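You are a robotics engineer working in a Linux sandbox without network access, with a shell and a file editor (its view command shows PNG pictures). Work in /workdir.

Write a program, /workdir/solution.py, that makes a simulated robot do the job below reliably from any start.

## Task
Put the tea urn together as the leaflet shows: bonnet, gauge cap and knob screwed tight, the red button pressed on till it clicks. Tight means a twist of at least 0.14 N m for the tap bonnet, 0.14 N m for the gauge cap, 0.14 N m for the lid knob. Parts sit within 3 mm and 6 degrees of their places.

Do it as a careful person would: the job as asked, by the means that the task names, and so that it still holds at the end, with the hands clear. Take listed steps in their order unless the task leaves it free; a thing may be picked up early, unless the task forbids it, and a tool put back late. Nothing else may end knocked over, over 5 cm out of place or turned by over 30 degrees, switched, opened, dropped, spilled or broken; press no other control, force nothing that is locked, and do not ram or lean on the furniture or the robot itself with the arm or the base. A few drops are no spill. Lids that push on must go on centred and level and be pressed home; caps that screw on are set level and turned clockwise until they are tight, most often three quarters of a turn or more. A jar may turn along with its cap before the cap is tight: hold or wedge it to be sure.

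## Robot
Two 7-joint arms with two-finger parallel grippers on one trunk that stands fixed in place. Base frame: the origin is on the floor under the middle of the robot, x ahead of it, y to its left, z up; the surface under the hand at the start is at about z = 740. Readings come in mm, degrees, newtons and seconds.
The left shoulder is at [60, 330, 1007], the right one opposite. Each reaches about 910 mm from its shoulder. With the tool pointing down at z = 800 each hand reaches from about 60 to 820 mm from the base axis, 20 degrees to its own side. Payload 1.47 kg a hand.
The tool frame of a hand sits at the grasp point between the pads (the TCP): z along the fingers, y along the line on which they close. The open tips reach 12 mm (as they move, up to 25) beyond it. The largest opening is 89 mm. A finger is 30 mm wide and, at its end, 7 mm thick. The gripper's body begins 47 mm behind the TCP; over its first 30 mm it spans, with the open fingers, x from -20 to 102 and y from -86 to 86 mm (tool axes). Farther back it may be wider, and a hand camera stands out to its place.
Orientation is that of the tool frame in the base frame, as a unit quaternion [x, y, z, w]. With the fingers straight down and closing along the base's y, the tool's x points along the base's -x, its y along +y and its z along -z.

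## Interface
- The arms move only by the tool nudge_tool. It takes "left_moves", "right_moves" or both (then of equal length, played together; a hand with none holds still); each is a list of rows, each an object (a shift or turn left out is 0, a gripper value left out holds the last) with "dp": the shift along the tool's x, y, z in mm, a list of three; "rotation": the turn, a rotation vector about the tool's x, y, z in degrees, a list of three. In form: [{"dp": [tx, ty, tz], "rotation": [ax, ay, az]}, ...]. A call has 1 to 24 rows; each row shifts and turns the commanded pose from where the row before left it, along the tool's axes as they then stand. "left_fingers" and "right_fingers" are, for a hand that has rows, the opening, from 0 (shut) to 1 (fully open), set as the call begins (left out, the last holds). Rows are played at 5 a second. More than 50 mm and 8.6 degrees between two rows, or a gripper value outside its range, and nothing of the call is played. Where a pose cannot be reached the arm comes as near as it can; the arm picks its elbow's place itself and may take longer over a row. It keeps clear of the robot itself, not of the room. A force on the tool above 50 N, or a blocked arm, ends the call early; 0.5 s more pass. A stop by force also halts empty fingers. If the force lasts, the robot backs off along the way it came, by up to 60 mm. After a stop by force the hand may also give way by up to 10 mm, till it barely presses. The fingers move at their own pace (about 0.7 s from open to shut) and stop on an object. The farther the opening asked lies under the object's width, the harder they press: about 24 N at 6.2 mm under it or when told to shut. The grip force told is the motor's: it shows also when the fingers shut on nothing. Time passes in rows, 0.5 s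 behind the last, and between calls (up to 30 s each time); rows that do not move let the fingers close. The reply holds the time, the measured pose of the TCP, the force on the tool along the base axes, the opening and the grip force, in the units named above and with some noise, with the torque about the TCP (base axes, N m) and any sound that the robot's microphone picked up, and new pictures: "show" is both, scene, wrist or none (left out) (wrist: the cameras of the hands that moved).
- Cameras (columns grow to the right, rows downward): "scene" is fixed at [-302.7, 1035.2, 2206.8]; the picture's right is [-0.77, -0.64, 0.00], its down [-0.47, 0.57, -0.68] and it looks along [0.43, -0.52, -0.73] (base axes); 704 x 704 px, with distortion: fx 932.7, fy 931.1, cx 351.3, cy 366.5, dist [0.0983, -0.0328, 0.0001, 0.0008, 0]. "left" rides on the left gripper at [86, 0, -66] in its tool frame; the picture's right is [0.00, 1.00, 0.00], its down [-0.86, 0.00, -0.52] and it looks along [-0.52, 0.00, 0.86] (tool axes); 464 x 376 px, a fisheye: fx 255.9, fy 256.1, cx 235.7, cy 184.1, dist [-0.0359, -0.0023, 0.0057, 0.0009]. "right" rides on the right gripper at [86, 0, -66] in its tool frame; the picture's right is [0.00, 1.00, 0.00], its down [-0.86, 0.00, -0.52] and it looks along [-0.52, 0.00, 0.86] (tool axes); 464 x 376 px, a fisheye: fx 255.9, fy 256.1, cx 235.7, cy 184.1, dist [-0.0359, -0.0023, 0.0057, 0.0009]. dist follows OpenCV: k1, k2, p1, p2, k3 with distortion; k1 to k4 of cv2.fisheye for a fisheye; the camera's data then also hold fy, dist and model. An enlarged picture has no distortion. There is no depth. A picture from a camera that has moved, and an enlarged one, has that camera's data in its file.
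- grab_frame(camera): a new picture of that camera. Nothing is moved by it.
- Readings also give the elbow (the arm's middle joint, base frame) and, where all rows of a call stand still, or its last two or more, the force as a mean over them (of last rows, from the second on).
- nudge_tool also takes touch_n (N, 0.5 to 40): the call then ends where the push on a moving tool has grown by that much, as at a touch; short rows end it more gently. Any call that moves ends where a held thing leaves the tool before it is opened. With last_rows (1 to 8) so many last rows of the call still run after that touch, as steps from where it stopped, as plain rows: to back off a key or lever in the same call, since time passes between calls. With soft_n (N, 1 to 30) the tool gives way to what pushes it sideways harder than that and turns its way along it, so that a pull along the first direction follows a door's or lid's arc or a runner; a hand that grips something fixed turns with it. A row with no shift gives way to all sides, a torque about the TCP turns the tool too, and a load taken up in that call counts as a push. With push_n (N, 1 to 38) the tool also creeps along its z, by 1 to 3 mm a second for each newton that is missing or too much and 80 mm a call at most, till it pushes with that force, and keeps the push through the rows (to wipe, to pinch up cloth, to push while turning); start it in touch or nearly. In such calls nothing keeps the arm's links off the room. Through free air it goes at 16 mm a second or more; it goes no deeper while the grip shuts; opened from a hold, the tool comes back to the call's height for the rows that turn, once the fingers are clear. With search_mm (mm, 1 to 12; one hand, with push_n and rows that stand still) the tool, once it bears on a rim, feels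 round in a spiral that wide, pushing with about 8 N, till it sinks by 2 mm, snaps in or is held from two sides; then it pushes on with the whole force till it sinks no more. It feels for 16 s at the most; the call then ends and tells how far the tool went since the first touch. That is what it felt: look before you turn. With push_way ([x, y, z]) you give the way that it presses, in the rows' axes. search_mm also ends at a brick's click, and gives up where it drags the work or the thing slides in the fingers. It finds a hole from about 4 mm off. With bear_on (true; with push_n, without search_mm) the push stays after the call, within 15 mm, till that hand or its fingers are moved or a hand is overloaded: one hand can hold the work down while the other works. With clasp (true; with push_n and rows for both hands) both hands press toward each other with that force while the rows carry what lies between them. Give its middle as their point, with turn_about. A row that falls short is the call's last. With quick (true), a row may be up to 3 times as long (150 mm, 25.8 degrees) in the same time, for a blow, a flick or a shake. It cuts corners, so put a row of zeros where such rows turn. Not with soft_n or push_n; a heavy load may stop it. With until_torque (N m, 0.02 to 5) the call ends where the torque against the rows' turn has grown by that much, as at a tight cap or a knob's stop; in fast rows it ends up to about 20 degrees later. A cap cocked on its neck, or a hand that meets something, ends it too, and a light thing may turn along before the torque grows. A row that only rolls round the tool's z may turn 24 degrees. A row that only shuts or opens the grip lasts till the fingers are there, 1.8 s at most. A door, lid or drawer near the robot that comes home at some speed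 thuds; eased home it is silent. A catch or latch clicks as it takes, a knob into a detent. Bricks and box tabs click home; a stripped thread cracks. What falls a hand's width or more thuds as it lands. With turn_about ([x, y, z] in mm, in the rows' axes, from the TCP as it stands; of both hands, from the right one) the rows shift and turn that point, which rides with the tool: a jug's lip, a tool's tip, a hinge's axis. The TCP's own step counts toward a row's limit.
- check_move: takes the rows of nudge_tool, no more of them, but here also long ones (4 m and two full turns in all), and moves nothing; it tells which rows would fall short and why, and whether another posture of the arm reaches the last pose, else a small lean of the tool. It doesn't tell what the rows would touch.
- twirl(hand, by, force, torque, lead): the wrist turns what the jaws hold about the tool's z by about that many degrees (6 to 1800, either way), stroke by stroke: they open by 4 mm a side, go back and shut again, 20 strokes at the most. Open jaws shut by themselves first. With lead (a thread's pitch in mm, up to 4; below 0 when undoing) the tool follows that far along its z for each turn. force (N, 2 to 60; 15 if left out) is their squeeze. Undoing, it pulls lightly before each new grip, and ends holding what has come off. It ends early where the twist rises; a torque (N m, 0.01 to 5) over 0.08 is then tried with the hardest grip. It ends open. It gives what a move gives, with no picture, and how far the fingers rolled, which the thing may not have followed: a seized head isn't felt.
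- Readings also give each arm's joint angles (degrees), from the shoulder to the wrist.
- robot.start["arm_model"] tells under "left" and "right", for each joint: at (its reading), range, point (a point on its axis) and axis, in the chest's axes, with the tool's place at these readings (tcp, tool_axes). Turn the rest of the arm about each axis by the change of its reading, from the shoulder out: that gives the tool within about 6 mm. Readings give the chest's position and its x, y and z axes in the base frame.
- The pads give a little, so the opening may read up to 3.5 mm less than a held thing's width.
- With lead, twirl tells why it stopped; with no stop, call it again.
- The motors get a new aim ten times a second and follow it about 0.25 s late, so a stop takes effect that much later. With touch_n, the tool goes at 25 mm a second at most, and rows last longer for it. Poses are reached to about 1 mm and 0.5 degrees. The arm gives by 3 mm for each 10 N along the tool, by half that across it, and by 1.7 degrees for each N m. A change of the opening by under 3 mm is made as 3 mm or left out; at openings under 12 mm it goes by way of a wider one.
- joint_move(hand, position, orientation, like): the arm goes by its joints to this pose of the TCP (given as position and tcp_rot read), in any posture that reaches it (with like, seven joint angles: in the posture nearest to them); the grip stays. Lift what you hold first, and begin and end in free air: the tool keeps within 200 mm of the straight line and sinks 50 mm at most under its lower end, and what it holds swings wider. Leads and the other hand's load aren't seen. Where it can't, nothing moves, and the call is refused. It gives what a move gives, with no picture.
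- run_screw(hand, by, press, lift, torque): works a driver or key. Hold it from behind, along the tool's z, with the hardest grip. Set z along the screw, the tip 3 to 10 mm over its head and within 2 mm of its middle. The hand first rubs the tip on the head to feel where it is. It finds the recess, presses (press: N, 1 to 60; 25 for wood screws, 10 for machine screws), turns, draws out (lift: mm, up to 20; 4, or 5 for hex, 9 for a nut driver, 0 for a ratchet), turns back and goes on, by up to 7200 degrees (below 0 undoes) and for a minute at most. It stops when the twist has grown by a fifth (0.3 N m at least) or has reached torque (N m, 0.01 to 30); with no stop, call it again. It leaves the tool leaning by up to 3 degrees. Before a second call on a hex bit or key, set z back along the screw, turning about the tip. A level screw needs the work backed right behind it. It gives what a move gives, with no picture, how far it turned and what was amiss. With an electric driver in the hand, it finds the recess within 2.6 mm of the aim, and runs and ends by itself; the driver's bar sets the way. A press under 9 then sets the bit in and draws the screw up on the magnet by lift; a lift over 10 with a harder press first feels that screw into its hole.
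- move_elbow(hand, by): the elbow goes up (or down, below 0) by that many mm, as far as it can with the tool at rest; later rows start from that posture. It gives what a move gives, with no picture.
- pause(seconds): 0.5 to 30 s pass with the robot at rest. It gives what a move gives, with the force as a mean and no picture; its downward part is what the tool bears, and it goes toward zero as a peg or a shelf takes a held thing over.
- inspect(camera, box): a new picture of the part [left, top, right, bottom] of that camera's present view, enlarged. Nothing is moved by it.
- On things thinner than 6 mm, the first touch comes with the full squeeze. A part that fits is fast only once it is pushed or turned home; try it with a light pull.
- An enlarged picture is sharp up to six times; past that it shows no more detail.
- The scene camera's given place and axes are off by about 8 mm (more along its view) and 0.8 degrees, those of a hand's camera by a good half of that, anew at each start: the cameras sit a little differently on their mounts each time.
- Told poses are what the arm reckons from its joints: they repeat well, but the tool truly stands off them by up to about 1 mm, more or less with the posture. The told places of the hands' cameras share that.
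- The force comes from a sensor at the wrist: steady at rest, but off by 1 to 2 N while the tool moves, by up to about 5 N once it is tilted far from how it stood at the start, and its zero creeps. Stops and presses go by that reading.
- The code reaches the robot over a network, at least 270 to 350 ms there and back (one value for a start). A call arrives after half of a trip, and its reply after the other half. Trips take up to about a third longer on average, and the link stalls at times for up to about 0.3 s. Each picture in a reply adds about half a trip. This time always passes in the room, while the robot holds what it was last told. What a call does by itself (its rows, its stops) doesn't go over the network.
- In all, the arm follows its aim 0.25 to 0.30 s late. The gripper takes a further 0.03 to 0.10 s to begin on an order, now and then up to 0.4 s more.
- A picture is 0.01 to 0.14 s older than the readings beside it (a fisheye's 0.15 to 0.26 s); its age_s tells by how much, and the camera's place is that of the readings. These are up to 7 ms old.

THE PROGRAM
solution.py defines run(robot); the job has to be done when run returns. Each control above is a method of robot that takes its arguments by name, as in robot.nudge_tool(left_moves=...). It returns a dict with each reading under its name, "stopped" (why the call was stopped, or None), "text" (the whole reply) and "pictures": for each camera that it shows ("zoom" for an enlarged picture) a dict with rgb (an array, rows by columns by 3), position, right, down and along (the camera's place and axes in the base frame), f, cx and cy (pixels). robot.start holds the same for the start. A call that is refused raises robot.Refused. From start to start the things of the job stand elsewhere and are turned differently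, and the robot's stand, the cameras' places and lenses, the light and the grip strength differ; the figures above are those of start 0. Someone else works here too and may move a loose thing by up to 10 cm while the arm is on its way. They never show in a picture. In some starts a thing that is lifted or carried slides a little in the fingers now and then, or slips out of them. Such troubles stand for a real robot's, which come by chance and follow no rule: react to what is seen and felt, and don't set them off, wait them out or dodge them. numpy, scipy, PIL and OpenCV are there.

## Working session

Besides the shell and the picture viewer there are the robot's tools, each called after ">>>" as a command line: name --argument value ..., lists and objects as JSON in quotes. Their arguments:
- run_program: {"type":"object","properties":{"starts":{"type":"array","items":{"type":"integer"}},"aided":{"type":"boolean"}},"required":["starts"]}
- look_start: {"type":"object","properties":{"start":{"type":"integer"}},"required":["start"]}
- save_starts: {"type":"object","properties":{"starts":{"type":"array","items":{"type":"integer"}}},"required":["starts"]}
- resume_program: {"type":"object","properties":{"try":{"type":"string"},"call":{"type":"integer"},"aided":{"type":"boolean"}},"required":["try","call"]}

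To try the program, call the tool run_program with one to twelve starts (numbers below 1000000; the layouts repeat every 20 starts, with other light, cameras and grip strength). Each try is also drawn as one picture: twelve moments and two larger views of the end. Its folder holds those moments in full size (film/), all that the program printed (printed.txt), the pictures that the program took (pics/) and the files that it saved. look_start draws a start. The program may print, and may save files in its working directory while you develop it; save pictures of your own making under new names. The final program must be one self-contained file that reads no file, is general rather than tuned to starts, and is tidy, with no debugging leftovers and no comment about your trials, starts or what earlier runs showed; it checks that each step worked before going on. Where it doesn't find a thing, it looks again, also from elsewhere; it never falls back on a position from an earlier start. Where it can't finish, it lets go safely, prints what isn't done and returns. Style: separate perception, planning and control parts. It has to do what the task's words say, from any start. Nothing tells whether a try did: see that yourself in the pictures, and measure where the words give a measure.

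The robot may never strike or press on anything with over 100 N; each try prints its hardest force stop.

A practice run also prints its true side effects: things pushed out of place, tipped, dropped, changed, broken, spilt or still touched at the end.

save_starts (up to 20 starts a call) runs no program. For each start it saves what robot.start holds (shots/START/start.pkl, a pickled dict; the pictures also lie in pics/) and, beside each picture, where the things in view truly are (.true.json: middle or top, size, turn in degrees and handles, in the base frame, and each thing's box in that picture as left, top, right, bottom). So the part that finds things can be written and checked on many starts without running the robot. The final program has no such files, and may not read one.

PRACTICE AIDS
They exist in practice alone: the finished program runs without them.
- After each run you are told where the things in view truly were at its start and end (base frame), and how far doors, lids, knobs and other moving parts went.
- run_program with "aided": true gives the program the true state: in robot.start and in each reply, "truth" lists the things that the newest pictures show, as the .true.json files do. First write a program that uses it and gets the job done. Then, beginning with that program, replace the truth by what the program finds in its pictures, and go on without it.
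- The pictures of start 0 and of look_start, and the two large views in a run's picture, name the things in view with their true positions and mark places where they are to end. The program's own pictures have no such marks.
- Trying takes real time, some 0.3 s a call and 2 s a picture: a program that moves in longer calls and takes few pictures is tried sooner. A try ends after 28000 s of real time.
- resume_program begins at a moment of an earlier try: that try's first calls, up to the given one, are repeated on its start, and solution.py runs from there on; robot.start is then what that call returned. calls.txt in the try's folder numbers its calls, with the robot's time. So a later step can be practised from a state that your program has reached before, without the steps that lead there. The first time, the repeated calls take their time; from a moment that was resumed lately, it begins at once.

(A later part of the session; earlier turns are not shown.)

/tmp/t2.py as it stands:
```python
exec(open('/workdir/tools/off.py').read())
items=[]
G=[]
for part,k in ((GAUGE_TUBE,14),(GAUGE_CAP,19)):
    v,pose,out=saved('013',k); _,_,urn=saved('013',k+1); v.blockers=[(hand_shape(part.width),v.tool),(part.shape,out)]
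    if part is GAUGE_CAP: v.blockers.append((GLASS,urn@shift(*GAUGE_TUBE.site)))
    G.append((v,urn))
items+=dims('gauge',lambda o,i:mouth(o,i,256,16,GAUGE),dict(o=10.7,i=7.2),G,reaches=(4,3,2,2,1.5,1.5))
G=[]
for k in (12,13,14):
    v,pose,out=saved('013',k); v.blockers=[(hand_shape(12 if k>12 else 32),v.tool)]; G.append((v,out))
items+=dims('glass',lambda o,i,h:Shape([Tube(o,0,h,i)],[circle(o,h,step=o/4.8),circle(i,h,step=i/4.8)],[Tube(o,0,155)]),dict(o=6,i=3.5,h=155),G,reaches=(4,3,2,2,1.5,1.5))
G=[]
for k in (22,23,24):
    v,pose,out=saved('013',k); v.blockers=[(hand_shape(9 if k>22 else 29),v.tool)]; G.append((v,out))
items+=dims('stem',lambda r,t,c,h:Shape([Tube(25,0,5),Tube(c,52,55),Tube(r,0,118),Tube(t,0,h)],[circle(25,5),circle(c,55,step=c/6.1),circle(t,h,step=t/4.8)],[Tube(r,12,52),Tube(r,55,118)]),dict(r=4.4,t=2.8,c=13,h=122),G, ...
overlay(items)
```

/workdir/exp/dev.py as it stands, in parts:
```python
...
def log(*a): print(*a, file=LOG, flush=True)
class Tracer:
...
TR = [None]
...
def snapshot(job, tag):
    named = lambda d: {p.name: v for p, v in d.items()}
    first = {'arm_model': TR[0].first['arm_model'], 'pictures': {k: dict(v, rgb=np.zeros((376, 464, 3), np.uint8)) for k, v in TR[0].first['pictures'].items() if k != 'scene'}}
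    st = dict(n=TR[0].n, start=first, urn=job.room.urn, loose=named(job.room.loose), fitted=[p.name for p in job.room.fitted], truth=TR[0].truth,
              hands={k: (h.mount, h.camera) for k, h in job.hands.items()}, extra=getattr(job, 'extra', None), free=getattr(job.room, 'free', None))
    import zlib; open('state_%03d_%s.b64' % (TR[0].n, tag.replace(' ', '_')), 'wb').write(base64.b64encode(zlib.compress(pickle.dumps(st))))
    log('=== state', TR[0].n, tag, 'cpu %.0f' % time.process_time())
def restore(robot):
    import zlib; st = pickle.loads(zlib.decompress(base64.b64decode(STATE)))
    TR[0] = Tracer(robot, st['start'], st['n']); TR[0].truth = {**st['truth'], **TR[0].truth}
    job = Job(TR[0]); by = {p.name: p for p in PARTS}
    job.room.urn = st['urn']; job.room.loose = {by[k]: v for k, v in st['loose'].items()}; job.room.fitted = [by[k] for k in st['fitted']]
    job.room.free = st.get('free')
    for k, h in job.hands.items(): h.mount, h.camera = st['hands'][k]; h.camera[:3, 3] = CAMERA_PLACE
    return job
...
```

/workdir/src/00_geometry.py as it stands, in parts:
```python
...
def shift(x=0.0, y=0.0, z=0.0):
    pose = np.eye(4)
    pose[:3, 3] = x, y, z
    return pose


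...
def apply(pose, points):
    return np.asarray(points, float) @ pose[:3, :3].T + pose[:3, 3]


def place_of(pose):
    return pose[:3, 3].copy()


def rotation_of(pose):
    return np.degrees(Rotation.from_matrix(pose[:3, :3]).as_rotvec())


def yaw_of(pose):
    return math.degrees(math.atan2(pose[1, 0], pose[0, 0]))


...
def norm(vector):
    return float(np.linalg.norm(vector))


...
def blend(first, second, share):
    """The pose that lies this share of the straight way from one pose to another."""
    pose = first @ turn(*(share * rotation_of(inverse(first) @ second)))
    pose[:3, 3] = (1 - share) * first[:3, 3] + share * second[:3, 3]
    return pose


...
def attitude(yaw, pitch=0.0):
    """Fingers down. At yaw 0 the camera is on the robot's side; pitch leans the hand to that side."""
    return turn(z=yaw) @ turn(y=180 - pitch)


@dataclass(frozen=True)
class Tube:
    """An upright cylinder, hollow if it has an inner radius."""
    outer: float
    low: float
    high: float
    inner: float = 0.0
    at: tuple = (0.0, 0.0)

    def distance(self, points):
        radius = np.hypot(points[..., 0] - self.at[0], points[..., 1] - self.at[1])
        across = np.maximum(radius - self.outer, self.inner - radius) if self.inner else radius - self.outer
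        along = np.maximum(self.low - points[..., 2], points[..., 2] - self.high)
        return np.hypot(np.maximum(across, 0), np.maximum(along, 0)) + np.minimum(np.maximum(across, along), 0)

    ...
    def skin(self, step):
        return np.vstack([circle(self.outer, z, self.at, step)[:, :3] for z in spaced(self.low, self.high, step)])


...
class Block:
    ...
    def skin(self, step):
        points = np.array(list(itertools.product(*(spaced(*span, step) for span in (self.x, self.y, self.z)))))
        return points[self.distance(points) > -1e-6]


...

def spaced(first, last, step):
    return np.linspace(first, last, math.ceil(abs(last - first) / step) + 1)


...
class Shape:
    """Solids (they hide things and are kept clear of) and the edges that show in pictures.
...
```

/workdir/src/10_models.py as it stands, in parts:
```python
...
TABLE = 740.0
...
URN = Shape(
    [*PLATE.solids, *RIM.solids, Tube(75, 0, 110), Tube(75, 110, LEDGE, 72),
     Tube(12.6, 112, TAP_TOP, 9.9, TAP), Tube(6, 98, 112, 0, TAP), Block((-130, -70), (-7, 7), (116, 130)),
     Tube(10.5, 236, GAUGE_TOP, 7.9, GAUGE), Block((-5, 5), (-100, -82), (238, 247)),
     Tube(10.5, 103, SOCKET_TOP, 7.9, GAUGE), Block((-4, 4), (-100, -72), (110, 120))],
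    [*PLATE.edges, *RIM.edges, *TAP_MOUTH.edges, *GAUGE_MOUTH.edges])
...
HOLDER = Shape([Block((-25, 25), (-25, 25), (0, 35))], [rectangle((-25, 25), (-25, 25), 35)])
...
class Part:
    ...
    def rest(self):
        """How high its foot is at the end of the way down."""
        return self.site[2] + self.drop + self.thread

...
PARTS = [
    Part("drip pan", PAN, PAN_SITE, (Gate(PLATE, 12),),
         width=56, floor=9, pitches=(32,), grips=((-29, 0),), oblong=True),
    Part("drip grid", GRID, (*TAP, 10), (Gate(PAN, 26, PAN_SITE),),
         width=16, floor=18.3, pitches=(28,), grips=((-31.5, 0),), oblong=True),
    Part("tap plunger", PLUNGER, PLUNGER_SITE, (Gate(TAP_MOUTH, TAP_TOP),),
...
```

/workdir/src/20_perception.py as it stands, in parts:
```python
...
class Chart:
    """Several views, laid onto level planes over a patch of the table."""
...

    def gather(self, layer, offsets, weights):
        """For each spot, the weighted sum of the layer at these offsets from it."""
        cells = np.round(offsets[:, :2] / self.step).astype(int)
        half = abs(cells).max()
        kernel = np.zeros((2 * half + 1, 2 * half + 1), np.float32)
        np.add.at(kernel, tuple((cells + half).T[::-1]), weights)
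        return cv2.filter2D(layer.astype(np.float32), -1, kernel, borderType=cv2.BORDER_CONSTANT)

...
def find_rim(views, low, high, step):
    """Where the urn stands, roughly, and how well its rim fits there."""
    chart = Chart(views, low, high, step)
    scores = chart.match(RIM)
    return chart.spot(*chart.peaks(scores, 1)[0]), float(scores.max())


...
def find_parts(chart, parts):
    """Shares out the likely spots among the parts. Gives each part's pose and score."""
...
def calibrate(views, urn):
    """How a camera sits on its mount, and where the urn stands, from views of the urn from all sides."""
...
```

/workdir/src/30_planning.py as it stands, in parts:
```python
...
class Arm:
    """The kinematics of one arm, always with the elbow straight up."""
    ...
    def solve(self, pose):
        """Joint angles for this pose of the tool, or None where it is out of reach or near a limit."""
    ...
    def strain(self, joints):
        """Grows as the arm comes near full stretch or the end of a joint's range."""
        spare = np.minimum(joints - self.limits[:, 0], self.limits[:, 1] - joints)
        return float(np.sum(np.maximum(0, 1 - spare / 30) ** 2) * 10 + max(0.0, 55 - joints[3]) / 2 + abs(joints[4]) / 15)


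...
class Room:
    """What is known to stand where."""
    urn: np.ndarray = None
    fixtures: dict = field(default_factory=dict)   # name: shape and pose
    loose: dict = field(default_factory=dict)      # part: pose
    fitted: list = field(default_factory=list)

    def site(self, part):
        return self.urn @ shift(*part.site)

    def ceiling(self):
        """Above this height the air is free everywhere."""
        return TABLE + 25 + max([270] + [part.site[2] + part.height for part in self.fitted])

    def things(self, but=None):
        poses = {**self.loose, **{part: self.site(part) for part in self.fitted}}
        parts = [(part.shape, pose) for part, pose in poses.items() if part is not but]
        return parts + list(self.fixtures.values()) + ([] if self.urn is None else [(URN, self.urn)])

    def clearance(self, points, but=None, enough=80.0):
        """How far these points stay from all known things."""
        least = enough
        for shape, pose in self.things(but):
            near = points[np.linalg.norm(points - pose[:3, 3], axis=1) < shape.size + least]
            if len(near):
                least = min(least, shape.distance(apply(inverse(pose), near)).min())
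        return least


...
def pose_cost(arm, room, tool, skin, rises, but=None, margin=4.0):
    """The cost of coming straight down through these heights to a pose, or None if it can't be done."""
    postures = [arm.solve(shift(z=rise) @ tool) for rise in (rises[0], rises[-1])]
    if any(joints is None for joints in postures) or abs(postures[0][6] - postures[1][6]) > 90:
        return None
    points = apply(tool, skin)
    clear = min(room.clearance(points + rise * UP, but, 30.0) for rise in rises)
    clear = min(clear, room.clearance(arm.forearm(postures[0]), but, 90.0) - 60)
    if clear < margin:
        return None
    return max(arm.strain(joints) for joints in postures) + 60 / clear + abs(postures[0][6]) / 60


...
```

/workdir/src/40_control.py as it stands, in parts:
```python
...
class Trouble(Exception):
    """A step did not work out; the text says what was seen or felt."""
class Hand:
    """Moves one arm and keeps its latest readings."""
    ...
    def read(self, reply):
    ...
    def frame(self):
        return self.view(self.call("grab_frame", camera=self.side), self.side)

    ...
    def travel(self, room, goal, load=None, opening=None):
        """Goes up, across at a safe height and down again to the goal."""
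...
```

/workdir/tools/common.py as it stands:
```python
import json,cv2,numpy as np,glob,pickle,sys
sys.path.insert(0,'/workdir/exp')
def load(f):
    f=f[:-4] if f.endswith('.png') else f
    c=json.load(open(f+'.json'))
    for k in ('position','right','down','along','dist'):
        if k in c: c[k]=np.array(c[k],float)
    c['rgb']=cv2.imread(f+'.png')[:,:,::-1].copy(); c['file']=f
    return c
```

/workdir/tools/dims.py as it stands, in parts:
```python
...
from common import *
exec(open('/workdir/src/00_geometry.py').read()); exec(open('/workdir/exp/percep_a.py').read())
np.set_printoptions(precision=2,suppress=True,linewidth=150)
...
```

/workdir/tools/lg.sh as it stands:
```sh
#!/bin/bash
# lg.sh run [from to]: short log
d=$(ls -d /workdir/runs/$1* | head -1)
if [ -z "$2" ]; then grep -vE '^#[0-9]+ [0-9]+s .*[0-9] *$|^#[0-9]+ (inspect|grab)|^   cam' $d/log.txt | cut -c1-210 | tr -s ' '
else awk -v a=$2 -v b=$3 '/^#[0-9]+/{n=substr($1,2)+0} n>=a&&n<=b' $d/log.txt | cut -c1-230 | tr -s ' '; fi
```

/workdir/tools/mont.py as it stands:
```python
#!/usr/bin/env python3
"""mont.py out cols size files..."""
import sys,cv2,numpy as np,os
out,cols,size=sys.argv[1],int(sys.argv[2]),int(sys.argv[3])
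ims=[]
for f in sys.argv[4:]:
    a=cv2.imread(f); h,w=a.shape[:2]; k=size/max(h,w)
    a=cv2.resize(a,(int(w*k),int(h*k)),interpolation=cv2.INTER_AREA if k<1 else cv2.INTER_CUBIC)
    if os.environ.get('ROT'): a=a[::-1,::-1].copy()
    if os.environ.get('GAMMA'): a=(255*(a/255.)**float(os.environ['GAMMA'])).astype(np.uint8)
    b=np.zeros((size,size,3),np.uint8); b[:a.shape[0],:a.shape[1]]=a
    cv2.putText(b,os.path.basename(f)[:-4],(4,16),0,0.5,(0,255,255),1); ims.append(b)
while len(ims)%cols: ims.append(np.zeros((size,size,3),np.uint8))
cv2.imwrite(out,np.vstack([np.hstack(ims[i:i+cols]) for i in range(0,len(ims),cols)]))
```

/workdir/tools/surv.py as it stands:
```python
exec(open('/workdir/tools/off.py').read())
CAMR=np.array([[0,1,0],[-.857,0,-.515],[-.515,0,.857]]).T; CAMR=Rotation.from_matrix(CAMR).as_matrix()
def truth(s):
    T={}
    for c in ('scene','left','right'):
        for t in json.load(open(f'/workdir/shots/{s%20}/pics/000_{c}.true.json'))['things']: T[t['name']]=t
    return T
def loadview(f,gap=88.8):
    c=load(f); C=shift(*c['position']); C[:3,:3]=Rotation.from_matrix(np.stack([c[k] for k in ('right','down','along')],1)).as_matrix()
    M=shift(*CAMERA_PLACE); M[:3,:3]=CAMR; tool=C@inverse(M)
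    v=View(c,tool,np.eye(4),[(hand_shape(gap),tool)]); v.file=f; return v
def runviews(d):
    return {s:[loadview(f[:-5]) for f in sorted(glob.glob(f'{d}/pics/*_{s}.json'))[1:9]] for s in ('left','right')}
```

```bash
cd /workdir; tools/lg.sh 015 | grep -E 'gate|fit |plan|pressed|TRUTH|TEXT|window|stroke|step|regrip' | grep -v '^#' | head -90; python3 -c "
import pickle; s=pickle.load(open('shots/0/start.pkl','rb')); print([k for k in s]); print(s['text'][:1500])"
```

```text
plan pump stem left pitch 0 yaw -160 -> 140 6.454490538577411
 fit 1 at [299.45 454.35 740. ] d [ 0.2 -0.77 0. ] [0. 0. 0.] sup 0.88
 fit 2 at [ 458.32 -48.7 1013.32] d [1.21 0.44 0.62] [ 0.05 -0.54 -0. ] sup 0.93
 fit 3 at [458.69 -50.99 740. ] d [-1.01 -1.14 0. ] [0. 0. 0.] sup 0.99
 gate 251.0 (0, 0) True [ 0.72 -1.37 110.53] [0. 0.5 1. ]
TRUTH [ 1.3 -0.16 0. ] [850.0, 972.0] 0
 fit 4 at [458.93 -50.78 848.57] d [-0.78 -0.93 -1.43] [0. 0. 0.] sup 0.89
plan leaf basket left pitch 0 yaw 161 -> 140 7.347187855939342
 fit 5 at [556.27 151.99 740. ] d [-0.36 -1.19 0. ] [0. 0. 0.] sup 0.60
 fit 6 at [ 400.24 -40.75 1030.04] d [ 0.19 -0.07 0.11] [-0.21 -0.18 -0.03] sup 0.88
 fit 7 at [459.66 -50.99 850. ] d [-0.04 -1.14 0. ] [0. 0. 0.] sup 1.00
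 gate 232.0 (0, 0) False [ 0.07 -1.42 180.07] [-0.2 0.7 -0.6]
TRUTH [ 1.3 -0.16 0. ] [905.0, 950.0] 0
 fit 8 at [459.64 -50.99 905.64] d [-0.07 -1.15 0.64] [0. 0. 0.] sup 0.88
plan white filter disc left pitch 0 yaw 165 -> 140 7.921206508049719
 fit 9 at [377.94 297.1 740. ] d [-0.14 -0.89 0. ] [0. 0. 0.] sup 0.85
 fit 10 at [ 416.52 -14.84 1030.9 ] d [1.01 0.36 0.8 ] [ 0.21 -0.22 -0. ] sup 0.86
 fit 11 at [459.46 -51.28 850. ] d [-0.25 -1.43 0. ] [0. 0. 0.] sup 1.00
 gate 232.0 (0, 0) True [ 0.33 -1.65 169.29] [0.1 0.5 0.8]
TRUTH [ 1.29 -1.16 0. ] [909.0, 941.0] 0
 fit 12 at [459.54 -51.66 908.22] d [-0.17 -1.82 0.22] [0. 0. 0.] sup 0.90
plan water spreader left pitch 0 yaw 138 -> 140 4.486803975463591
 fit 13 at [336.68 136.56 740. ] d [-0.31 -0.45 0. ] [ 0. 0. -0.] sup 0.82
 fit 14 at [ 412.85 -11.95 1030.26] d [0.53 0.59 0.27] [ 0.29 -0. 0. ] sup 0.93
 fit 15 at [459.31 -51.51 850. ] d [-0.4 -1.67 0. ] [0. 0. 0.] sup 0.90
 gate 232.0 (0, 0) True [ -0.32 -1.98 210.26] [0.3 0.1 0.4]
TRUTH [ 1.29 -1.16 0. ] [950.0, 966.0] 0
 fit 16 at [459.26 -51.53 950.09] d [-0.45 -1.68 0.09] [0. 0. 0.] sup 0.93
plan sealing ring right pitch 0 yaw 151 -> -140 4.175301554279743
 fit 17 at [ 340.52 -546.99 740. ] d [1.02 0.46 0. ] [0. 0. 0.] sup 0.85
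 fit 18 at [ 459.96 -50.2 1035.16] d [-0.37 0.17 0.55] [ 0.09 -0.23 0.25] sup 0.76
 fit 19 at [459.4 -51.01 740. ] d [-0.31 -1.16 0. ] [0. 0. 0.] sup 0.98
 gate 251.0 (0, 0) False [ -0.11 -1.03 247.52] [-0.2 -0.1 -0.3]
TRUTH [-0.7 0.85 0. ] [973.0, 983.0] 0
 fit 20 at [458.76 -50.09 973.38] d [-0.94 -0.24 1.38] [0. 0. 0.] sup 0.69
plan urn lid right pitch 0 yaw -168 -> -140 4.162139897283044
 fit 21 at [ 436.55 -279.95 740. ] d [-0.43 0.14 0. ] [ 0. 0. -0.] sup 0.71
 fit 22 at [ 432.96 -72.9 1030.12] d [0.87 0.26 0.02] [ 0.08 -0.53 0. ] sup 0.86
 fit 23 at [458.83 -51.5 740. ] d [-0.88 -1.65 0. ] [0. 0. 0.] sup 0.85
 gate 251.0 (0, 0) True [ -0.32 -1.14 242.81] [-0.2 0. -0.1]
 pressed 242.808565621085 [-0.3 0. 0.3] False
TRUTH [ 0.3 -0.16 0. ] [983.0, 1022.0] 0
 fit 24 at [459.1 -51.44 982.55] d [-0.61 -1.59 0.55] [0. 0. 0.] sup 0.83
plan lid knob right pitch 0 yaw 154 -> -140 4.238784356735017
 fit 25 at [ 610.42 -498.42 740. ] d [ 0.57 -0.44 0. ] [0. 0. 0.] sup 0.89
 fit 26 at [ 459.69 -49.94 1040.62] d [0.29 0.29 0.22] [0.25 0.07 0. ] sup 0.87
 fit 27 at [458.85 -51.27 982. ] d [-0.85 -1.42 0. ] [0. 0. 0.] sup 0.90
 gate 281.0 (0, 0) True [ -0.44 -1.44 276.31] [0.1 0.2 0.2]
 window 155 -170
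 stroke False -170.0 170.0 z -0.599999999999909 tw 0.010 0.050 [-1.2 0.4 3.5]
 regrip 34.8 sunk 0.60 [-0.2 0. 0.1]
 stroke False -170.0 495.0 z -1.099999999999909 tw 0.010 0.040 [-1. -0.8 5.2]
 regrip 35.2 sunk 1.70 [-0.1 0. 0.3]
 stroke False -170.0 820.0 z -1.0 tw 0.010 0.050 [-1.3 -1.2 4.8]
 regrip 35.6 sunk 2.70 [-0.5 -0.4 0.2]
 stroke False -170.0 1145.0 z -1.199999999999818 tw 0.010 0.030 [-0.6 1.3 2.8]
 regrip 36.0 sunk 3.90 [ 0.1 -0.3 0. ]
 stroke False -170.0 1470.0 z -0.7000000000000455 tw 0.010 0.010 [ 0.2 -0.3 0. ]
 regrip 36.0 sunk 4.60 [-0.8 0.1 -0.1]
 stroke True 125.0 1500.0 z 0.10000000000013642 tw 0.009 -0.080 [-0.3 -0.1 0.3]
 step 122.0 tw 0.050 [-0.4 0.6 0. ]
 step 119.0 tw 0.120 [-0.2 2.3 -0.3]
 step 116.0 tw 0.120 [-0.3 2.2 0.1]
 step 113.0 tw 0.090 [-0.8 2.7 -0.2]
 step 110.0 tw 0.080 [-0.4 2.7 0.1]
 stroke True -155.5 1780.5 z -0.20000000000004547 tw 0.009 -0.010 [-0.6 0.1 0.4]
 step -158.5 tw 0.171 [-1.6 -0.2 3.3]
 step -161.5 tw 0.160 [-1.1 -0.6 3.7]
 step -164.5 tw 0.150 [-1.6 -0.1 3.7]
 step -167.5 tw 0.121 [-0.8 0.6 4. ]
 step -170.5 tw 0.091 [-1.7 -0.3 4.2]
 regrip 35.2 sunk 5.10 [-0.7 0.1 0.2]
 stroke True 126.5 1824.0 z 0.0 tw 0.020 -0.059 [-1.3 -0.7 0.6]
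 step 123.5 tw 0.020 [-0.1 -0.1 0.2]
 step 120.5 tw 0.119 [0.1 1.8 3.3]
 step 117.5 tw 0.150 [-0.5 1.6 3.7]
 step 114.5 tw 0.130 [-0.3 1.4 3.6]
 step 111.5 tw 0.079 [-0.6 1.5 4. ]
 stroke True 87.5 1863.0 z -0.09999999999990905 tw 0.020 -0.050 [-1. 0. 1.4]
 step 84.5 tw 0.060 [ 0. 0.5 -0.1]
 step 81.5 tw 0.178 [1.2 2.6 2.4]
 step 78.5 tw 0.138 [1.3 2.2 1.9]
 step 75.5 tw 0.157 [2.2 3. 2.3]
 step 72.5 tw 0.051 [-1.5 0.9 5.1]
 stroke False -170.0 2120.5 z -0.20000000000004547 tw 0.020 0.230 [-0.7 -0.2 5. ]
 step -173.0 tw 0.130 [-0.6 0.2 4.4]
 step -176.0 tw 0.150 [-0.2 0. 4.4]
 step -179.0 tw 0.150 [-0.2 0. 4.9]
 step -182.0 tw 0.159 [-1.7 0.3 7.3]
 step -185.0 tw 0.171 [0.2 1.4 6.8]
['stopped', 'text', 'clock', 'left_position', 'left_tcp_rot', 'left_contact_force', 'left_moment', 'left_finger_gap', 'left_finger_force', 'left_joint angles', 'left_elbow', 'right_position', 'right_tcp_rot', 'right_contact_force', 'right_moment', 'right_finger_gap', 'right_finger_force', 'right_joint angles', 'right_elbow', 'chest position', 'chest axes', 'pictures', 'arm_model']
clock: 0.0
left_position: [412.1, 212.0, 1054.4]
left_tcp_rot: [-0.002, 1.0, -0.001, 0.0]
left_contact_force: [0.0, 0.0, 0.0]
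left_moment: [0.0, 0.0, 0.0]
left_finger_gap: 88.8
left_finger_force: 0.0
left_joint angles: [83.7, -36.7, -48.7, 121.9, -26.7, 84.8, -135.9]
left_elbow: [83.0, 481.0, 1263.1]
right_position: [372.3, -123.9, 1083.3]
right_tcp_rot: [0.001, 1.0, -0.002, 0.0]
right_contact_force: [0.0, 0.0, 0.0]
right_moment: [0.0, 0.0, 0.0]
right_finger_gap: 88.8
right_finger_force: 0.0
right_joint angles: [57.9, -21.6, -19.7, 117.9, -7.3, 82.8, -139.5]
right_elbow: [41.9, -392.0, 1298.1]
chest position: [-0.0, 0.2, 1007.1]
chest axes: [[1.0, 0.0004, 0.0], [-0.0004, 1.0, 0.0], [0.0, 0.0, 1.0]]
```

```bash
cd /workdir; cp -r src src_old2; python3 - <<'E'
import re
def sub(f,a,b):
    s=open(f).read(); assert s.count(a)==1,(f,a,s.count(a)); open(f,'w').write(s.replace(a,b))
# clutter
sub('src/20_perception.py','''    def gather(self, layer, offsets, weights):''','''    def clutter(self, things):
        """The ground that is covered by something other than these known things."""
        bare = cv2.morphologyEx(self.bare.astype(np.uint8), cv2.MORPH_OPEN, np.ones((15, 15), np.uint8))
        covered = cv2.fillConvexPoly(0 * bare, cv2.convexHull(cv2.findNonZero(bare)), 1) > bare
        covered = covered.astype(np.uint8)
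        for shape, pose in things:
            cells = (apply(pose, shape.skin(15))[:, :2] - (self.x[0], self.y[0])) / self.step
            outline = cv2.convexHull(cells.astype(np.int32))
            cv2.polylines(cv2.fillConvexPoly(covered, outline, 0), [outline], True, 0, int(50 / self.step))
        covered = cv2.morphologyEx(covered, cv2.MORPH_OPEN, np.ones((21, 21), np.uint8))
        outside, inside = (cv2.distanceTransform(mask, cv2.DIST_L2, 3) for mask in (1 - covered, covered))
        return Ground((outside - inside) * self.step, (self.x[0], self.y[0]), self.step)

    def gather(self, layer, offsets, weights):''')
sub('src/00_geometry.py','''def spaced(first, last, step):''','''@dataclass(frozen=True)
class Ground:
    """Things of unknown height, given by each cell's distance from the ground that they cover."""
    gaps: np.ndarray
    corner: tuple
    step: float

    def distance(self, points):
        cells = ((points[:, :2] - self.corner) / self.step).astype(int)
        columns, rows = np.clip(cells, 0, np.array(self.gaps.shape[::-1]) - 1).T
        return self.gaps[rows, columns]


def spaced(first, last, step):''')
sub('src/30_planning.py','''    fitted: list = field(default_factory=list)
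''','''    fitted: list = field(default_factory=list)
    clutter: Ground = None
''')
sub('src/30_planning.py','''    def clearance(self, points, but=None, enough=80.0):''','''    def around(self, point, but=None):
        """The things that may hide this point from a hand's camera."""
        return [(shape, pose) for shape, pose in self.things(but) if norm((place_of(pose) - point)[:2]) < shape.size + 80]

    def crowding(self, points):
        """Grows as these points come near things that are no part of the job."""
        low = points[points[:, 2] < self.ceiling()]
        gaps = self.clutter.distance(low) + 0.15 * (low[:, 2] - TABLE)
        return max(0.0, 45 - gaps.min(initial=45)) / 3

    def clearance(self, points, but=None, enough=80.0):''')
sub('src/30_planning.py','''    return max(arm.strain(joints) for joints in postures) + 60 / clear + abs(postures[0][6]) / 60''',
'''    return max(arm.strain(joints) for joints in postures) + 60 / clear + abs(postures[0][6]) / 60 + room.crowding(points)''')
E
cat > src/50_job.py <<'E'


# ======================================================================================
# The job
# ======================================================================================

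# Where a hand looks the table over from: how far ahead, how far to its own side, and its yaw.
OVERVIEW = np.array([(330, 430, 20), (580, 430, 20), (600, 200, 0), (320, 170, 0)])
DETOURS = np.array([(0, 0, 0), (50, -70, 15), (20, 60, -15)])
# Where it looks at the urn from to learn how its camera sits: how far ahead of the urn, and its yaw.
AROUND_URN = [(-90, 0), (-20, 0), (0, 90), (0, 180)]


class Job:
    """Finds the urn and its parts, and fits one part after the other."""

    def __init__(self, robot):
        self.hands = {side: Hand(robot, side) for side in ("right", "left")}
        self.arms = {side: hand.arm for side, hand in self.hands.items()}
        self.hand = self.hands["right"]
        self.room = Room()
        self.urns = {}
        self.detours = itertools.cycle(DETOURS)
        for side, arm in self.arms.items():
            self.room.fixtures[side] = Shape([Tube(75, 0, 340)]), shift(*arm.shoulder[:2], TABLE)

    def park(self, hand):
        hand.travel(self.room, shift(290, 520 * hand.arm.sign, 1110) @ attitude(90 * hand.arm.sign))

    def call_on(self, side):
        """The hand of this side, with the other one out of its way."""
        for hand in self.hands.values():
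            if hand.side != side:
                self.park(hand)
        self.hand = self.hands[side]
        return self.hand

    def look_from(self, place, yaw):
        self.hand.travel(self.room, shift(*place) @ attitude(yaw * self.hand.arm.sign))
        self.hand.rest()
        return self.hand.frame()

    def find_urn(self, overview):
        """Finds the urn and, from it, how the camera of the working hand sits."""
        urn, score = find_rim(overview, (250, -350), (850, 350), 4.0) if self.room.urn is None else (self.room.urn, 1.0)
        log('rim', place_of(urn), score)
        if score < 0.33:
            raise Trouble("the urn is not to be seen")
        views = [self.look_from(apply(urn, (ahead, ahead / 3, 345)), yaw) for ahead, yaw in AROUND_URN]
        mount, urn, support = calibrate(views, urn)
        log('cal', place_of(mount), rotation_of(mount), place_of(urn), yaw_of(urn), support)
        if support < 0.5:
            raise Trouble("the urn's edges don't show clearly")
        self.hand.mount, self.urns[self.hand.side] = mount, urn
        self.room.urn = urn if self.room.urn is None else blend(self.room.urn, urn, 0.5)

    def survey(self):
        """Looks the table over with both hands, each time from other places, and notes what stands where."""
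        room, views, spots = self.room, [], OVERVIEW + next(self.detours)
        for side in sorted(self.hands, key=lambda side: side != self.hand.side):
            hand = self.call_on(side)
            overview = [self.look_from((x, y * hand.arm.sign, TABLE + 350), yaw) for x, y, yaw in spots]
            if side not in self.urns:
                self.find_urn(overview)
            for view in overview:
                view.pose = view.told @ hand.mount
                view.blockers += [(URN, room.urn)] + [(part.shape, room.site(part)) for part in room.fitted]
            views += overview
        chart = Chart(views, (100, -760), (940, 720), 1.5)
        found = find_parts(chart, [part for part in PARTS if part not in room.fitted])
        log('found', ' | '.join('%s %.2f %.0f %.0f' % (p.name.split()[-1], s, *q[:2, 3]) for p, (q, s) in found.items()))
        room.loose = {part: pose for part, (pose, score) in found.items() if score > 0.22}
        if GAUGE_TUBE in room.loose:
            room.fixtures["holder"] = HOLDER, room.loose[GAUGE_TUBE] @ shift(z=-GAUGE_TUBE.stands)
        room.clutter = chart.clutter(room.things())
E
cat > exp/s1.py <<'E'

def run(robot):
    TR[0] = Tracer(robot); job = Job(TR[0])
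    try:
        job.survey(); job.park(job.hand)
        snapshot(job, 'end')
    except Exception:
        log(traceback.format_exc()); print('FAILED')
E
sed -i "s/extra=getattr(job, 'extra', None), free=getattr(job.room, 'free', None))/fixtures={k: v[1] for k, v in job.room.fixtures.items()}, clutter=job.room.clutter \&\& 0)/" exp/dev.py
python3 - <<'E'
s=open('/workdir/exp/dev.py').read()
s=s.replace("clutter=job.room.clutter && 0)","clutter=(job.room.clutter.gaps[::4, ::4].clip(-999, 999).astype(np.int16), job.room.clutter.corner, 4 * job.room.clutter.step))")
s=s.replace("    job.room.free = st.get('free')\n","""    job.room.clutter = Ground(*st['clutter']) if 'clutter' in st else Ground(np.full((2, 2), 500), (0, 0), 1)
    if 'holder' in st.get('fixtures', {}): job.room.fixtures['holder'] = HOLDER, st['fixtures']['holder']
    job.urns = {k: job.room.urn for k in job.hands}
""")
open('/workdir/exp/dev.py','w').write(s)
E
tools/dev.sh exp/s1.py; cat exp/sc12.py | head -5; cat exp/t2.py | head -40
```

```text
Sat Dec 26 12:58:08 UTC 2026
SC='gASVDwIAAAAAAAB9lCiMCHBvc2l0aW9ulIwWbnVtcHkuX2NvcmUubXVsdGlhcnJheZSMDF9yZWNvbnN0cnVjdJSTlIwFbnVtcHmUjAduZGFycmF5lJOUSwCFlEMBYpSHlFKUKEsBSwOFlGgFjAVkdHlwZZSTlIwCZjiUiYiHlFKUKEsDjAE8lE5OTkr/////Sv////9LAHSUYolDGM3MzMzMTGpAMzMzMzMLjEDNzMzMzCCUQJR0lGKMBXJpZ2h0lGgEaAdLAIWUaAmHlFKUKEsBSwOFlGgRiUMYbHh6pSxD7r8JG55eKcvUvwAAAAAAAAAAlHSUYowEZG93bpRoBGgHSwCFlGgJh5RSlChLAUsDhZRoEYlDGH9qvHSTGMS/c2iR7Xw/3T9qvHSTGATsv5R0lGKMBWFsb25nlGgEaAdLAIWUaAmHlFKUKEsBSwOFlGgRiUMYaJHtfD810j/l0CLb+X7qvz9XW7G/7N6/lHSUYowBZpRHQIhkzMzMzM2MAmN4lEdAdfTMzMzMzYwCY3mUR0B26AAAAAAAjAJmeZRHQIhZmZmZmZqMBGRpc3SUaARoB0sAhZRoCYeUUpQoSwFLBYWUaBGJQyh8YTJVMCq5Pwkbnl4py6C/LUMc6+I2Gj8tQxzr4jZKPwAAAAAAAAAAlHSUYowFbW9kZWyUjAZyYWRpYWyUjAVhZ2Vfc5RHP6ysCDEm6Xl1Lg=='
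def run(robot):
    TR[0] = R = Tracer(robot); hands = {k: Hand(R, k) for k in ('left', 'right')}
    def jm(h, p): h.swing(p, h.arm.solve(p))
    h = hands['left']; T = shift(420, 330, 1060) @ attitude(40, 0); jm(h, T); log('E jm', (h.pose - T)[:3, 3])
    C = [T]
    def go(d, n=1, z=0, **k):
        rows = [{'dp': [a / n for a in d]}] * n + [{'dp': [0, 0, 0]}] * z
        h.read(R.nudge_tool(left_moves=rows, **k)); C[0] = C[0] @ shift(*d); e = inverse(C[0]) @ h.pose
        log('E', d, n, z, k, place_of(e), rotation_of(e))
    for i in range(5): go([.01, 0, 0])
    for i in range(5): go([.1, 0, 0])
    for i in range(5): go([.4, 0, 0])
    for i in range(6): go([(-1) ** i * 2, 0, 0])
    for i in range(4): go([(-1) ** i * 2, 0, 0], 4, 4)
    for i in range(5): go([0, 0, 5], 5, touch_n=3)
    for i in range(4): go([.2, 0, 0], 1, touch_n=3)
    for i in range(4): go([0, 0, -2], 2, soft_n=3)
    for i in range(4): go([0, 0, -2], 10)
    for i in range(4): jm(h, T @ shift(.2 * i)); log('E jm', place_of(inverse(T @ shift(.2 * i)) @ h.pose))
    log(h.text)
```

```bash
cd /workdir; python3 tools/mock.py 3 2>&1 | tail -3; tail -8 /tmp/mock3/log.txt | cut -c1-200
```

```text
FAILED
mock done 4 cpu 0.600286981
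                ~~~~~~~~~~~~~~^^^^^^^^^^^^^^^^^^^^^^^^^^^^^^^^^^^^^^^^^^
  File "/workdir/solution.py", line 1289, in look_from
    self.hand.travel(self.room, shift(*place) @ attitude(yaw * self.hand.arm.sign))
    ~~~~~~~~~~~~~~~~^^^^^^^^^^^^^^^^^^^^^^^^^^^^^^^^^^^^^^^^^^^^^^^^^^^^^^^^^^^^^^^
  File "/workdir/solution.py", line 1136, in travel
    raise Trouble(f"the {self.side} hand has no free way")
sol.Trouble: the right hand has no free way
```

>>> run_program --starts '[1,2,3,4]'

```text
start 1: the program ran to its end; ended at 2 s after 1 calls; force stops 0; side effects: none; picture: runs/016_start1/film.png
truly, at the start (base frame, mm): drip pan middle [708.0, 409.0, 750.0], turned -175.0 degrees; drip grid middle [528.0, 411.0, 753.0], turned 29.0 degrees; tap plunger middle [419.0, 355.0, 763.0], turned -136.0 degrees; tap spring middle [695.0, -381.0, 746.0], turned 123.0 degrees; gauge tube middle [821.0, -487.0, 822.0], turned -72.0 degrees; pump stem middle [696.0, 209.0, 801.0], turned 16.0 degrees; leaf basket middle [578.0, 107.0, 762.0], turned 89.0 degrees; white filter disc middle [579.0, 292.0, 756.0], turned 165.0 degrees; water spreader middle [418.0, 168.0, 748.0], turned 88.0 degrees; sealing ring middle [461.0, -520.0, 745.0], turned 73.0 degrees; urn lid middle [504.0, -319.0, 759.0], turned -178.0 degrees; tap bonnet middle [629.0, -296.0, 748.0], turned 48.0 degrees; red tap button middle [362.0, -262.0, 747.0], turned 75.0 degrees; gauge cap middle [650.0, -536.0, 754.0], turned 151.0 degrees; lid knob middle [386.0, -201.0, 751.0], turned 89.0 degrees; tea urn middle [560.0, -68.0, 868.0], turned -90.0 degrees
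truly, at the end (base frame, mm): drip pan middle [708.0, 409.0, 750.0], turned -175.0 degrees; drip grid middle [528.0, 411.0, 753.0], turned 29.0 degrees; tap plunger middle [419.0, 355.0, 763.0], turned -136.0 degrees; tap spring middle [695.0, -381.0, 746.0], turned 123.0 degrees; gauge tube middle [821.0, -487.0, 822.0], turned -72.0 degrees; pump stem middle [696.0, 209.0, 801.0], turned 16.0 degrees; leaf basket middle [578.0, 107.0, 762.0], turned 89.0 degrees; white filter disc middle [579.0, 292.0, 756.0], turned 165.0 degrees; water spreader middle [418.0, 168.0, 748.0], turned 88.0 degrees; sealing ring middle [461.0, -520.0, 745.0], turned 73.0 degrees; urn lid middle [504.0, -319.0, 759.0], turned -178.0 degrees; tap bonnet middle [629.0, -296.0, 748.0], turned 48.0 degrees; red tap button middle [362.0, -262.0, 747.0], turned 75.0 degrees; gauge cap middle [650.0, -536.0, 754.0], turned 151.0 degrees; lid knob middle [386.0, -201.0, 751.0], turned 89.0 degrees; tea urn middle [560.0, -68.0, 868.0], turned -90.0 degrees
FAILED

start 2: the program ran to its end; ended at 128 s after 62 calls; force stops 0; side effects: none; picture: runs/016_start2/film.png
truly, at the start (base frame, mm): drip pan middle [607.0, 538.0, 750.0], turned 130.0 degrees; drip grid middle [403.0, 474.0, 753.0], turned -46.0 degrees; tap plunger middle [397.0, 183.0, 763.0], turned -159.0 degrees; tap spring middle [642.0, -375.0, 746.0], turned -115.0 degrees; gauge tube middle [598.0, -318.0, 822.0], turned -91.0 degrees; pump stem middle [680.0, 417.0, 801.0], turned -99.0 degrees; leaf basket middle [641.0, 238.0, 762.0], turned -178.0 degrees; white filter disc middle [560.0, 406.0, 756.0], turned -48.0 degrees; water spreader middle [502.0, 247.0, 748.0], turned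 -78.0 degrees; sealing ring middle [431.0, -402.0, 745.0], turned -30.0 degrees; urn lid middle [514.0, -180.0, 759.0], turned -83.0 degrees; tap bonnet middle [382.0, -213.0, 748.0], turned -21.0 degrees; red tap button middle [323.0, -167.0, 747.0], turned 167.0 degrees; gauge cap middle [708.0, -460.0, 754.0], turned -164.0 degrees; lid knob middle [643.0, -116.0, 751.0], turned -158.0 degrees; tea urn middle [510.0, 32.0, 868.0], turned -90.0 degrees
truly, at the end (base frame, mm): drip pan middle [607.0, 538.0, 750.0], turned 130.0 degrees; drip grid middle [403.0, 474.0, 753.0], turned -46.0 degrees; tap spring middle [642.0, -375.0, 746.0], turned -115.0 degrees; gauge tube middle [598.0, -318.0, 822.0], turned -91.0 degrees; pump stem middle [680.0, 417.0, 801.0], turned -99.0 degrees; leaf basket middle [641.0, 238.0, 762.0], turned -178.0 degrees; white filter disc middle [560.0, 406.0, 756.0], turned -48.0 degrees; water spreader middle [502.0, 247.0, 748.0], turned -78.0 degrees; sealing ring middle [431.0, -402.0, 745.0], turned -30.0 degrees; urn lid middle [514.0, -180.0, 759.0], turned -83.0 degrees; tap bonnet middle [382.0, -213.0, 748.0], turned -21.0 degrees; red tap button middle [323.0, -167.0, 747.0], turned 167.0 degrees; gauge cap middle [708.0, -460.0, 754.0], turned -164.0 degrees; lid knob middle [643.0, -116.0, 751.0], turned -158.0 degrees; empty tier middle [485.0, -610.0, 765.0], turned -90.0 degrees

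start 3: the program ran to its end; ended at 3 s after 1 calls; force stops 0; side effects: none; picture: runs/016_start3/film.png
truly, at the start (base frame, mm): drip pan middle [376.0, 411.0, 750.0], turned 70.0 degrees; drip grid middle [365.0, 41.0, 753.0], turned -93.0 degrees; tap plunger middle [467.0, 24.0, 763.0], turned 117.0 degrees; tap spring middle [749.0, -278.0, 746.0], turned 109.0 degrees; gauge tube middle [676.0, -486.0, 822.0], turned -102.0 degrees; pump stem middle [703.0, -201.0, 801.0], turned -23.0 degrees; leaf basket middle [613.0, 71.0, 762.0], turned -94.0 degrees; white filter disc middle [415.0, 253.0, 756.0], turned 86.0 degrees; water spreader middle [566.0, 247.0, 748.0], turned 71.0 degrees; sealing ring middle [449.0, -558.0, 745.0], turned -92.0 degrees; urn lid middle [475.0, -340.0, 759.0], turned -86.0 degrees; tap bonnet middle [352.0, -345.0, 748.0], turned 128.0 degrees; red tap button middle [630.0, -415.0, 747.0], turned 96.0 degrees; gauge cap middle [674.0, -333.0, 754.0], turned 124.0 degrees; lid knob middle [734.0, -609.0, 751.0], turned -111.0 degrees; tea urn middle [510.0, -118.0, 868.0], turned -90.0 degrees
truly, at the end (base frame, mm): drip pan middle [376.0, 411.0, 750.0], turned 70.0 degrees; drip grid middle [365.0, 41.0, 753.0], turned -93.0 degrees; tap plunger middle [467.0, 24.0, 763.0], turned 117.0 degrees; tap spring middle [749.0, -278.0, 746.0], turned 109.0 degrees; gauge tube middle [676.0, -486.0, 822.0], turned -102.0 degrees; pump stem middle [703.0, -201.0, 801.0], turned -23.0 degrees; leaf basket middle [613.0, 71.0, 762.0], turned -94.0 degrees; white filter disc middle [415.0, 253.0, 756.0], turned 86.0 degrees; water spreader middle [566.0, 247.0, 748.0], turned 71.0 degrees; sealing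 ring middle [449.0, -558.0, 745.0], turned -92.0 degrees; urn lid middle [475.0, -340.0, 759.0], turned -86.0 degrees; tap bonnet middle [352.0, -345.0, 748.0], turned 128.0 degrees; red tap button middle [630.0, -415.0, 747.0], turned 96.0 degrees; gauge cap middle [674.0, -333.0, 754.0], turned 124.0 degrees; lid knob middle [734.0, -609.0, 751.0], turned -111.0 degrees; tea urn middle [510.0, -118.0, 868.0], turned -90.0 degrees
FAILED

start 4: the program ran to its end; ended at 3 s after 1 calls; force stops 0; side effects: none; picture: runs/016_start4/film.png
truly, at the start (base frame, mm): drip pan middle [535.0, 420.0, 750.0], turned -94.0 degrees; drip grid middle [535.0, 511.0, 753.0], turned -51.0 degrees; tap plunger middle [245.0, 148.0, 763.0], turned -160.0 degrees; tap spring middle [508.0, -418.0, 746.0], turned 137.0 degrees; gauge tube middle [564.0, -474.0, 822.0], turned -94.0 degrees; pump stem middle [606.0, 285.0, 801.0], turned 154.0 degrees; leaf basket middle [525.0, 175.0, 762.0], turned -90.0 degrees; white filter disc middle [390.0, 423.0, 756.0], turned 134.0 degrees; water spreader middle [337.0, 193.0, 748.0], turned -82.0 degrees; sealing ring middle [335.0, -485.0, 745.0], turned -96.0 degrees; urn lid middle [420.0, -282.0, 759.0], turned -93.0 degrees; tap bonnet middle [246.0, -288.0, 748.0], turned -18.0 degrees; red tap button middle [542.0, -295.0, 747.0], turned 149.0 degrees; gauge cap middle [667.0, -303.0, 754.0], turned -156.0 degrees; lid knob middle [591.0, -177.0, 751.0], turned -97.0 degrees; tea urn middle [410.0, -18.0, 868.0], turned -90.0 degrees
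truly, at the end (base frame, mm): drip pan middle [535.0, 420.0, 750.0], turned -94.0 degrees; drip grid middle [535.0, 511.0, 753.0], turned -51.0 degrees; tap plunger middle [245.0, 148.0, 763.0], turned -160.0 degrees; tap spring middle [508.0, -418.0, 746.0], turned 137.0 degrees; gauge tube middle [564.0, -474.0, 822.0], turned -94.0 degrees; pump stem middle [606.0, 285.0, 801.0], turned 154.0 degrees; leaf basket middle [525.0, 175.0, 762.0], turned -90.0 degrees; white filter disc middle [390.0, 423.0, 756.0], turned 134.0 degrees; water spreader middle [337.0, 193.0, 748.0], turned -82.0 degrees; sealing ring middle [335.0, -485.0, 745.0], turned -96.0 degrees; urn lid middle [420.0, -282.0, 759.0], turned -93.0 degrees; tap bonnet middle [246.0, -288.0, 748.0], turned -18.0 degrees; red tap button middle [542.0, -295.0, 747.0], turned 149.0 degrees; gauge cap middle [667.0, -303.0, 754.0], turned -156.0 degrees; lid knob middle [591.0, -177.0, 751.0], turned -97.0 degrees; tube holder middle [564.0, -474.0, 757.0], turned -94.0 degrees
FAILED
```

```bash
cd /workdir; ls -la --time-style=full-iso runs/016*/log.txt runs/016*/pics/000_scene.png; grep -hE '^(rim|cal|found|===|Trace|.*Trouble)|REFUSED|STOP' runs/016*/log.txt | cut -c1-400
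```

```text
-rw-r--r-- 1 agent agent    813 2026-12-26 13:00:08.443992929 +0000 runs/016_start1/log.txt
-rw-r--r-- 1 agent agent 720397 1970-01-01 00:00:00.000000000 +0000 runs/016_start1/pics/000_scene.png
-rw-r--r-- 1 agent agent   6118 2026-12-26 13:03:40.056001854 +0000 runs/016_start2/log.txt
-rw-r--r-- 1 agent agent 701699 1970-01-01 00:00:00.000000000 +0000 runs/016_start2/pics/000_scene.png
-rw-r--r-- 1 agent agent    813 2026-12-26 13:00:09.635992979 +0000 runs/016_start3/log.txt
-rw-r--r-- 1 agent agent 578831 1970-01-01 00:00:00.000000000 +0000 runs/016_start3/pics/000_scene.png
-rw-r--r-- 1 agent agent    816 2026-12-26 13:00:08.611992936 +0000 runs/016_start4/log.txt
-rw-r--r-- 1 agent agent 591863 1970-01-01 00:00:00.000000000 +0000 runs/016_start4/pics/000_scene.png
Traceback (most recent call last):
<run_path>.Trouble: the right hand has no free way
rim [558.  54. 740.] 0.4564538300037384
cal [ 2.11  0.56 -1.28] [-0.4  -0.48  0.11] [560.27  50.23 740.  ] 0.19618880233595695 0.8124269843101501
rim [560.27  50.23 740.  ] 1.0
cal [-2.67 -5.42 -6.04] [ 0.22  0.2  -0.62] [560.23  50.22 740.  ] 0.18802226132121264 0.852891206741333
found pan 0.78 606 536 | grid 0.67 403 474 | plunger 0.72 398 184 | spring 0.37 392 444 | bonnet 0.72 382 -212 | button 0.77 322 -168 | tube 0.84 598 -319 | cap 0.55 709 -462 | stem 0.66 679 418 | basket 0.86 642 238 | disc 0.80 560 406 | spreader 0.76 502 246 | ring 0.87 432 -403 | lid 0.65 516 -181 | knob 0.59 643 -115
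=== state 62 end cpu 19
Traceback (most recent call last):
<run_path>.Trouble: the right hand has no free way
Traceback (most recent call last):
<run_path>.Trouble: the right hand has no free way
```

```bash
cd /workdir; cat tools/off.py; cat > /tmp/a.py <<'E'
exec(open('/workdir/tools/surv.py').read())
for s in range(20):
    st=pickle.load(open(f'/workdir/shots/{s}/start.pkl','rb')); out=[]
    for side in ('left','right'):
        a=Arm(st,side)
        for x,y,yaw in [(330, 430, 20), (580, 430, 20), (600, 200, 0), (320, 170, 0),(330,430,40)]:
            j=a.solve(shift(x,y*a.sign,1090)@attitude(yaw*a.sign)); out.append('None' if j is None else '%.0f'%j[6])
    print(s,a.shoulder,out, a.limits[6])
E
python3 /tmp/a.py | head -8
```

```text
import sys; sys.path.insert(0,'/workdir/tools')
from common import *
import time
for f in sorted(glob.glob('/workdir/src/[0-3]*.py')): exec(open(f).read())
np.set_printoptions(precision=2,suppress=True,linewidth=170)
def saved(run,k):
    """view, prior pose, result pose of fit k of a run"""
    d=glob.glob(f'/workdir/runs/{run}*')[0]; f=glob.glob(f'{d}/fit_*_{k}.pkl')[0]
    vs,pose,out,spread=pickle.load(open(f,'rb')); s=vs[0]
    for j in sorted(glob.glob(f'{d}/pics/*.json')):
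        c=json.load(open(j))
        if 'f' in c and abs(c['f']-s['focal'][0])<.01 and abs(c['cx']-s['centre'][0])<.01 and norm(np.array(c['position'])-s['told'][:3,3])<4: break
    else: raise Exception('no pic')
    tool=s['blockers'][0]; v=View(load(j[:-5]),tool,inverse(s['told'])@s['pose']); v.pose=s['pose']; v.tool=tool; v.file=j
    return v,pose,out
def overlay(items,out='/workdir/view/a.png',cols=4,k=1.0):
    ims=[]
    for v,sh,po in items:
        im=cv2.resize(np.sqrt(v.rgb[:,:,::-1]*255.).astype(np.uint8),None,fx=k,fy=k)
        for u in v.project(apply(po,v.edge_points(sh,po)[:,:3])): cv2.circle(im,tuple((((u+.5)*k-.5)*16).astype(int)),12,(0,0,255) if v.rgb[...,0].mean()<v.rgb[...,2].mean() else (0,255,0),-1,16,4)
        n=int(464*k); b=np.zeros((n,n,3),np.uint8); b[:im.shape[0],:im.shape[1]]=im[:n,:n]; ims.append(b)
    while len(ims)%cols: ims.append(ims[0]*0)
    cv2.imwrite(out,np.vstack([np.hstack(ims[i:i+cols]) for i in range(0,len(ims),cols)]))
def dims(name,make,d0,groups,prior=3.,reaches=(12,8,6,4,3,2,2,1.5,1.5)):
    """groups: list of (view,pose); each has free x,y"""
    keys=list(d0); d=dict(d0); P=[p for _,p in groups]
    for reach in reaches:
        O=[];J=[];W=[]
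        for gi,(v,_) in enumerate(groups):
            eye=apply(inverse(P[gi]),place_of(v.pose)); sh=make(**d); rows=sh.outline(eye)
            ok=v.inside(v.project(apply(P[gi],rows[:,:3])))&~sh.hides(rows[:,:3],eye)
            for b,w in v.blockers: ok&=~b.hides(apply(inverse(w)@P[gi],rows[:,:3]),apply(inverse(w),place_of(v.pose)))
            pr=lambda r,po:v.project(apply(po,r))/v.grain
            u=pr(rows[ok,:3],P[gi]); n=unit(pr(rows[ok,:3]+.1*rows[ok,3:],P[gi])-u)[:,::-1]*(1,-1)
            o,s=v.nearest_edges(u*v.grain,n,reach); j=np.zeros((len(u),len(keys)+2*len(groups)))
            for i,k in enumerate(keys):
                for e in (1e-3,-1e-3):
                    r2=make(**{**d,k:d[k]+e}).outline(eye)
                    if len(r2)==len(rows): break
                j[:,i]=np.clip(((pr(r2[ok,:3],P[gi])-u)*n).sum(1)/e,-30,30)
            for i,dl in enumerate((shift(x=.01),shift(y=.01))): j[:,len(keys)+2*gi+i]=((pr(rows[ok,:3],P[gi]@dl)-u)*n).sum(1)/.01
            O.append(o);J.append(j);W.append(np.clip(s/3-.6,0,1))
        O,J,W=np.concatenate(O),np.vstack(J),np.concatenate(W); st=np.zeros(J.shape[1])
        for _ in range(6):
            m=O-J@st; w=W/(1+(m/(.25*reach))**2)**2; st=np.linalg.solve(J.T@(J*w[:,None])+np.eye(len(st))*prior,J.T@(w*O))
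        for i,k in enumerate(keys): d[k]+=st[i]
        for gi in range(len(groups)): s=st[len(keys)+2*gi:]; P[gi]=P[gi]@shift(s[0],s[1])
    print(name,' '.join('%s=%.2f'%kv for kv in d.items()),'sup %.2f'%np.mean(W*(abs(m)<.9)),[place_of(p) for p in P])
    return [(v,make(**d),p) for (v,_),p in zip(groups,P)]
0 [  60.13 -329.78 1007.1 ] ['None', '-171', '-166', '-148', '-160', 'None', '-171', '-166', '-148', '-160'] [-175.  175.]
1 [  60.13 -329.98 1006.9 ] ['None', '-171', '-166', '-148', '-160', 'None', '-171', '-166', '-148', '-160'] [-175.  175.]
2 [  60.13 -329.98 1007.  ] ['None', '-171', '-166', '-148', '-160', 'None', '-171', '-166', '-148', '-160'] [-175.  175.]
3 [  60.13 -329.98 1007.1 ] ['None', '-171', '-166', '-148', '-160', 'None', '-171', '-166', '-148', '-160'] [-175.  175.]
4 [  60.13 -330.08 1006.9 ] ['None', '-171', '-166', '-148', '-160', 'None', '-171', '-166', '-148', '-160'] [-175.  175.]
5 [  60.13 -329.98 1006.9 ] ['None', '-171', '-166', '-148', '-160', 'None', '-171', '-166', '-148', '-160'] [-175.  175.]
6 [  60.03 -330.18 1006.9 ] ['None', '-171', '-166', '-148', '-160', 'None', '-171', '-166', '-148', '-160'] [-175.  175.]
7 [  60.23 -330.08 1007.  ] ['None', '-171', '-166', '-148', '-160', 'None', '-171', '-166', '-148', '-160'] [-175.  175.]
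```

```bash
cd /workdir; python3 tools/mont.py /tmp/m.png 4 464 $(ls runs/016_start2/pics/*_right.png | sed -n 2,5p) $(ls runs/016_start2/pics/*_left.png | sed -n 2,5p)
```

```text
(no output)
```

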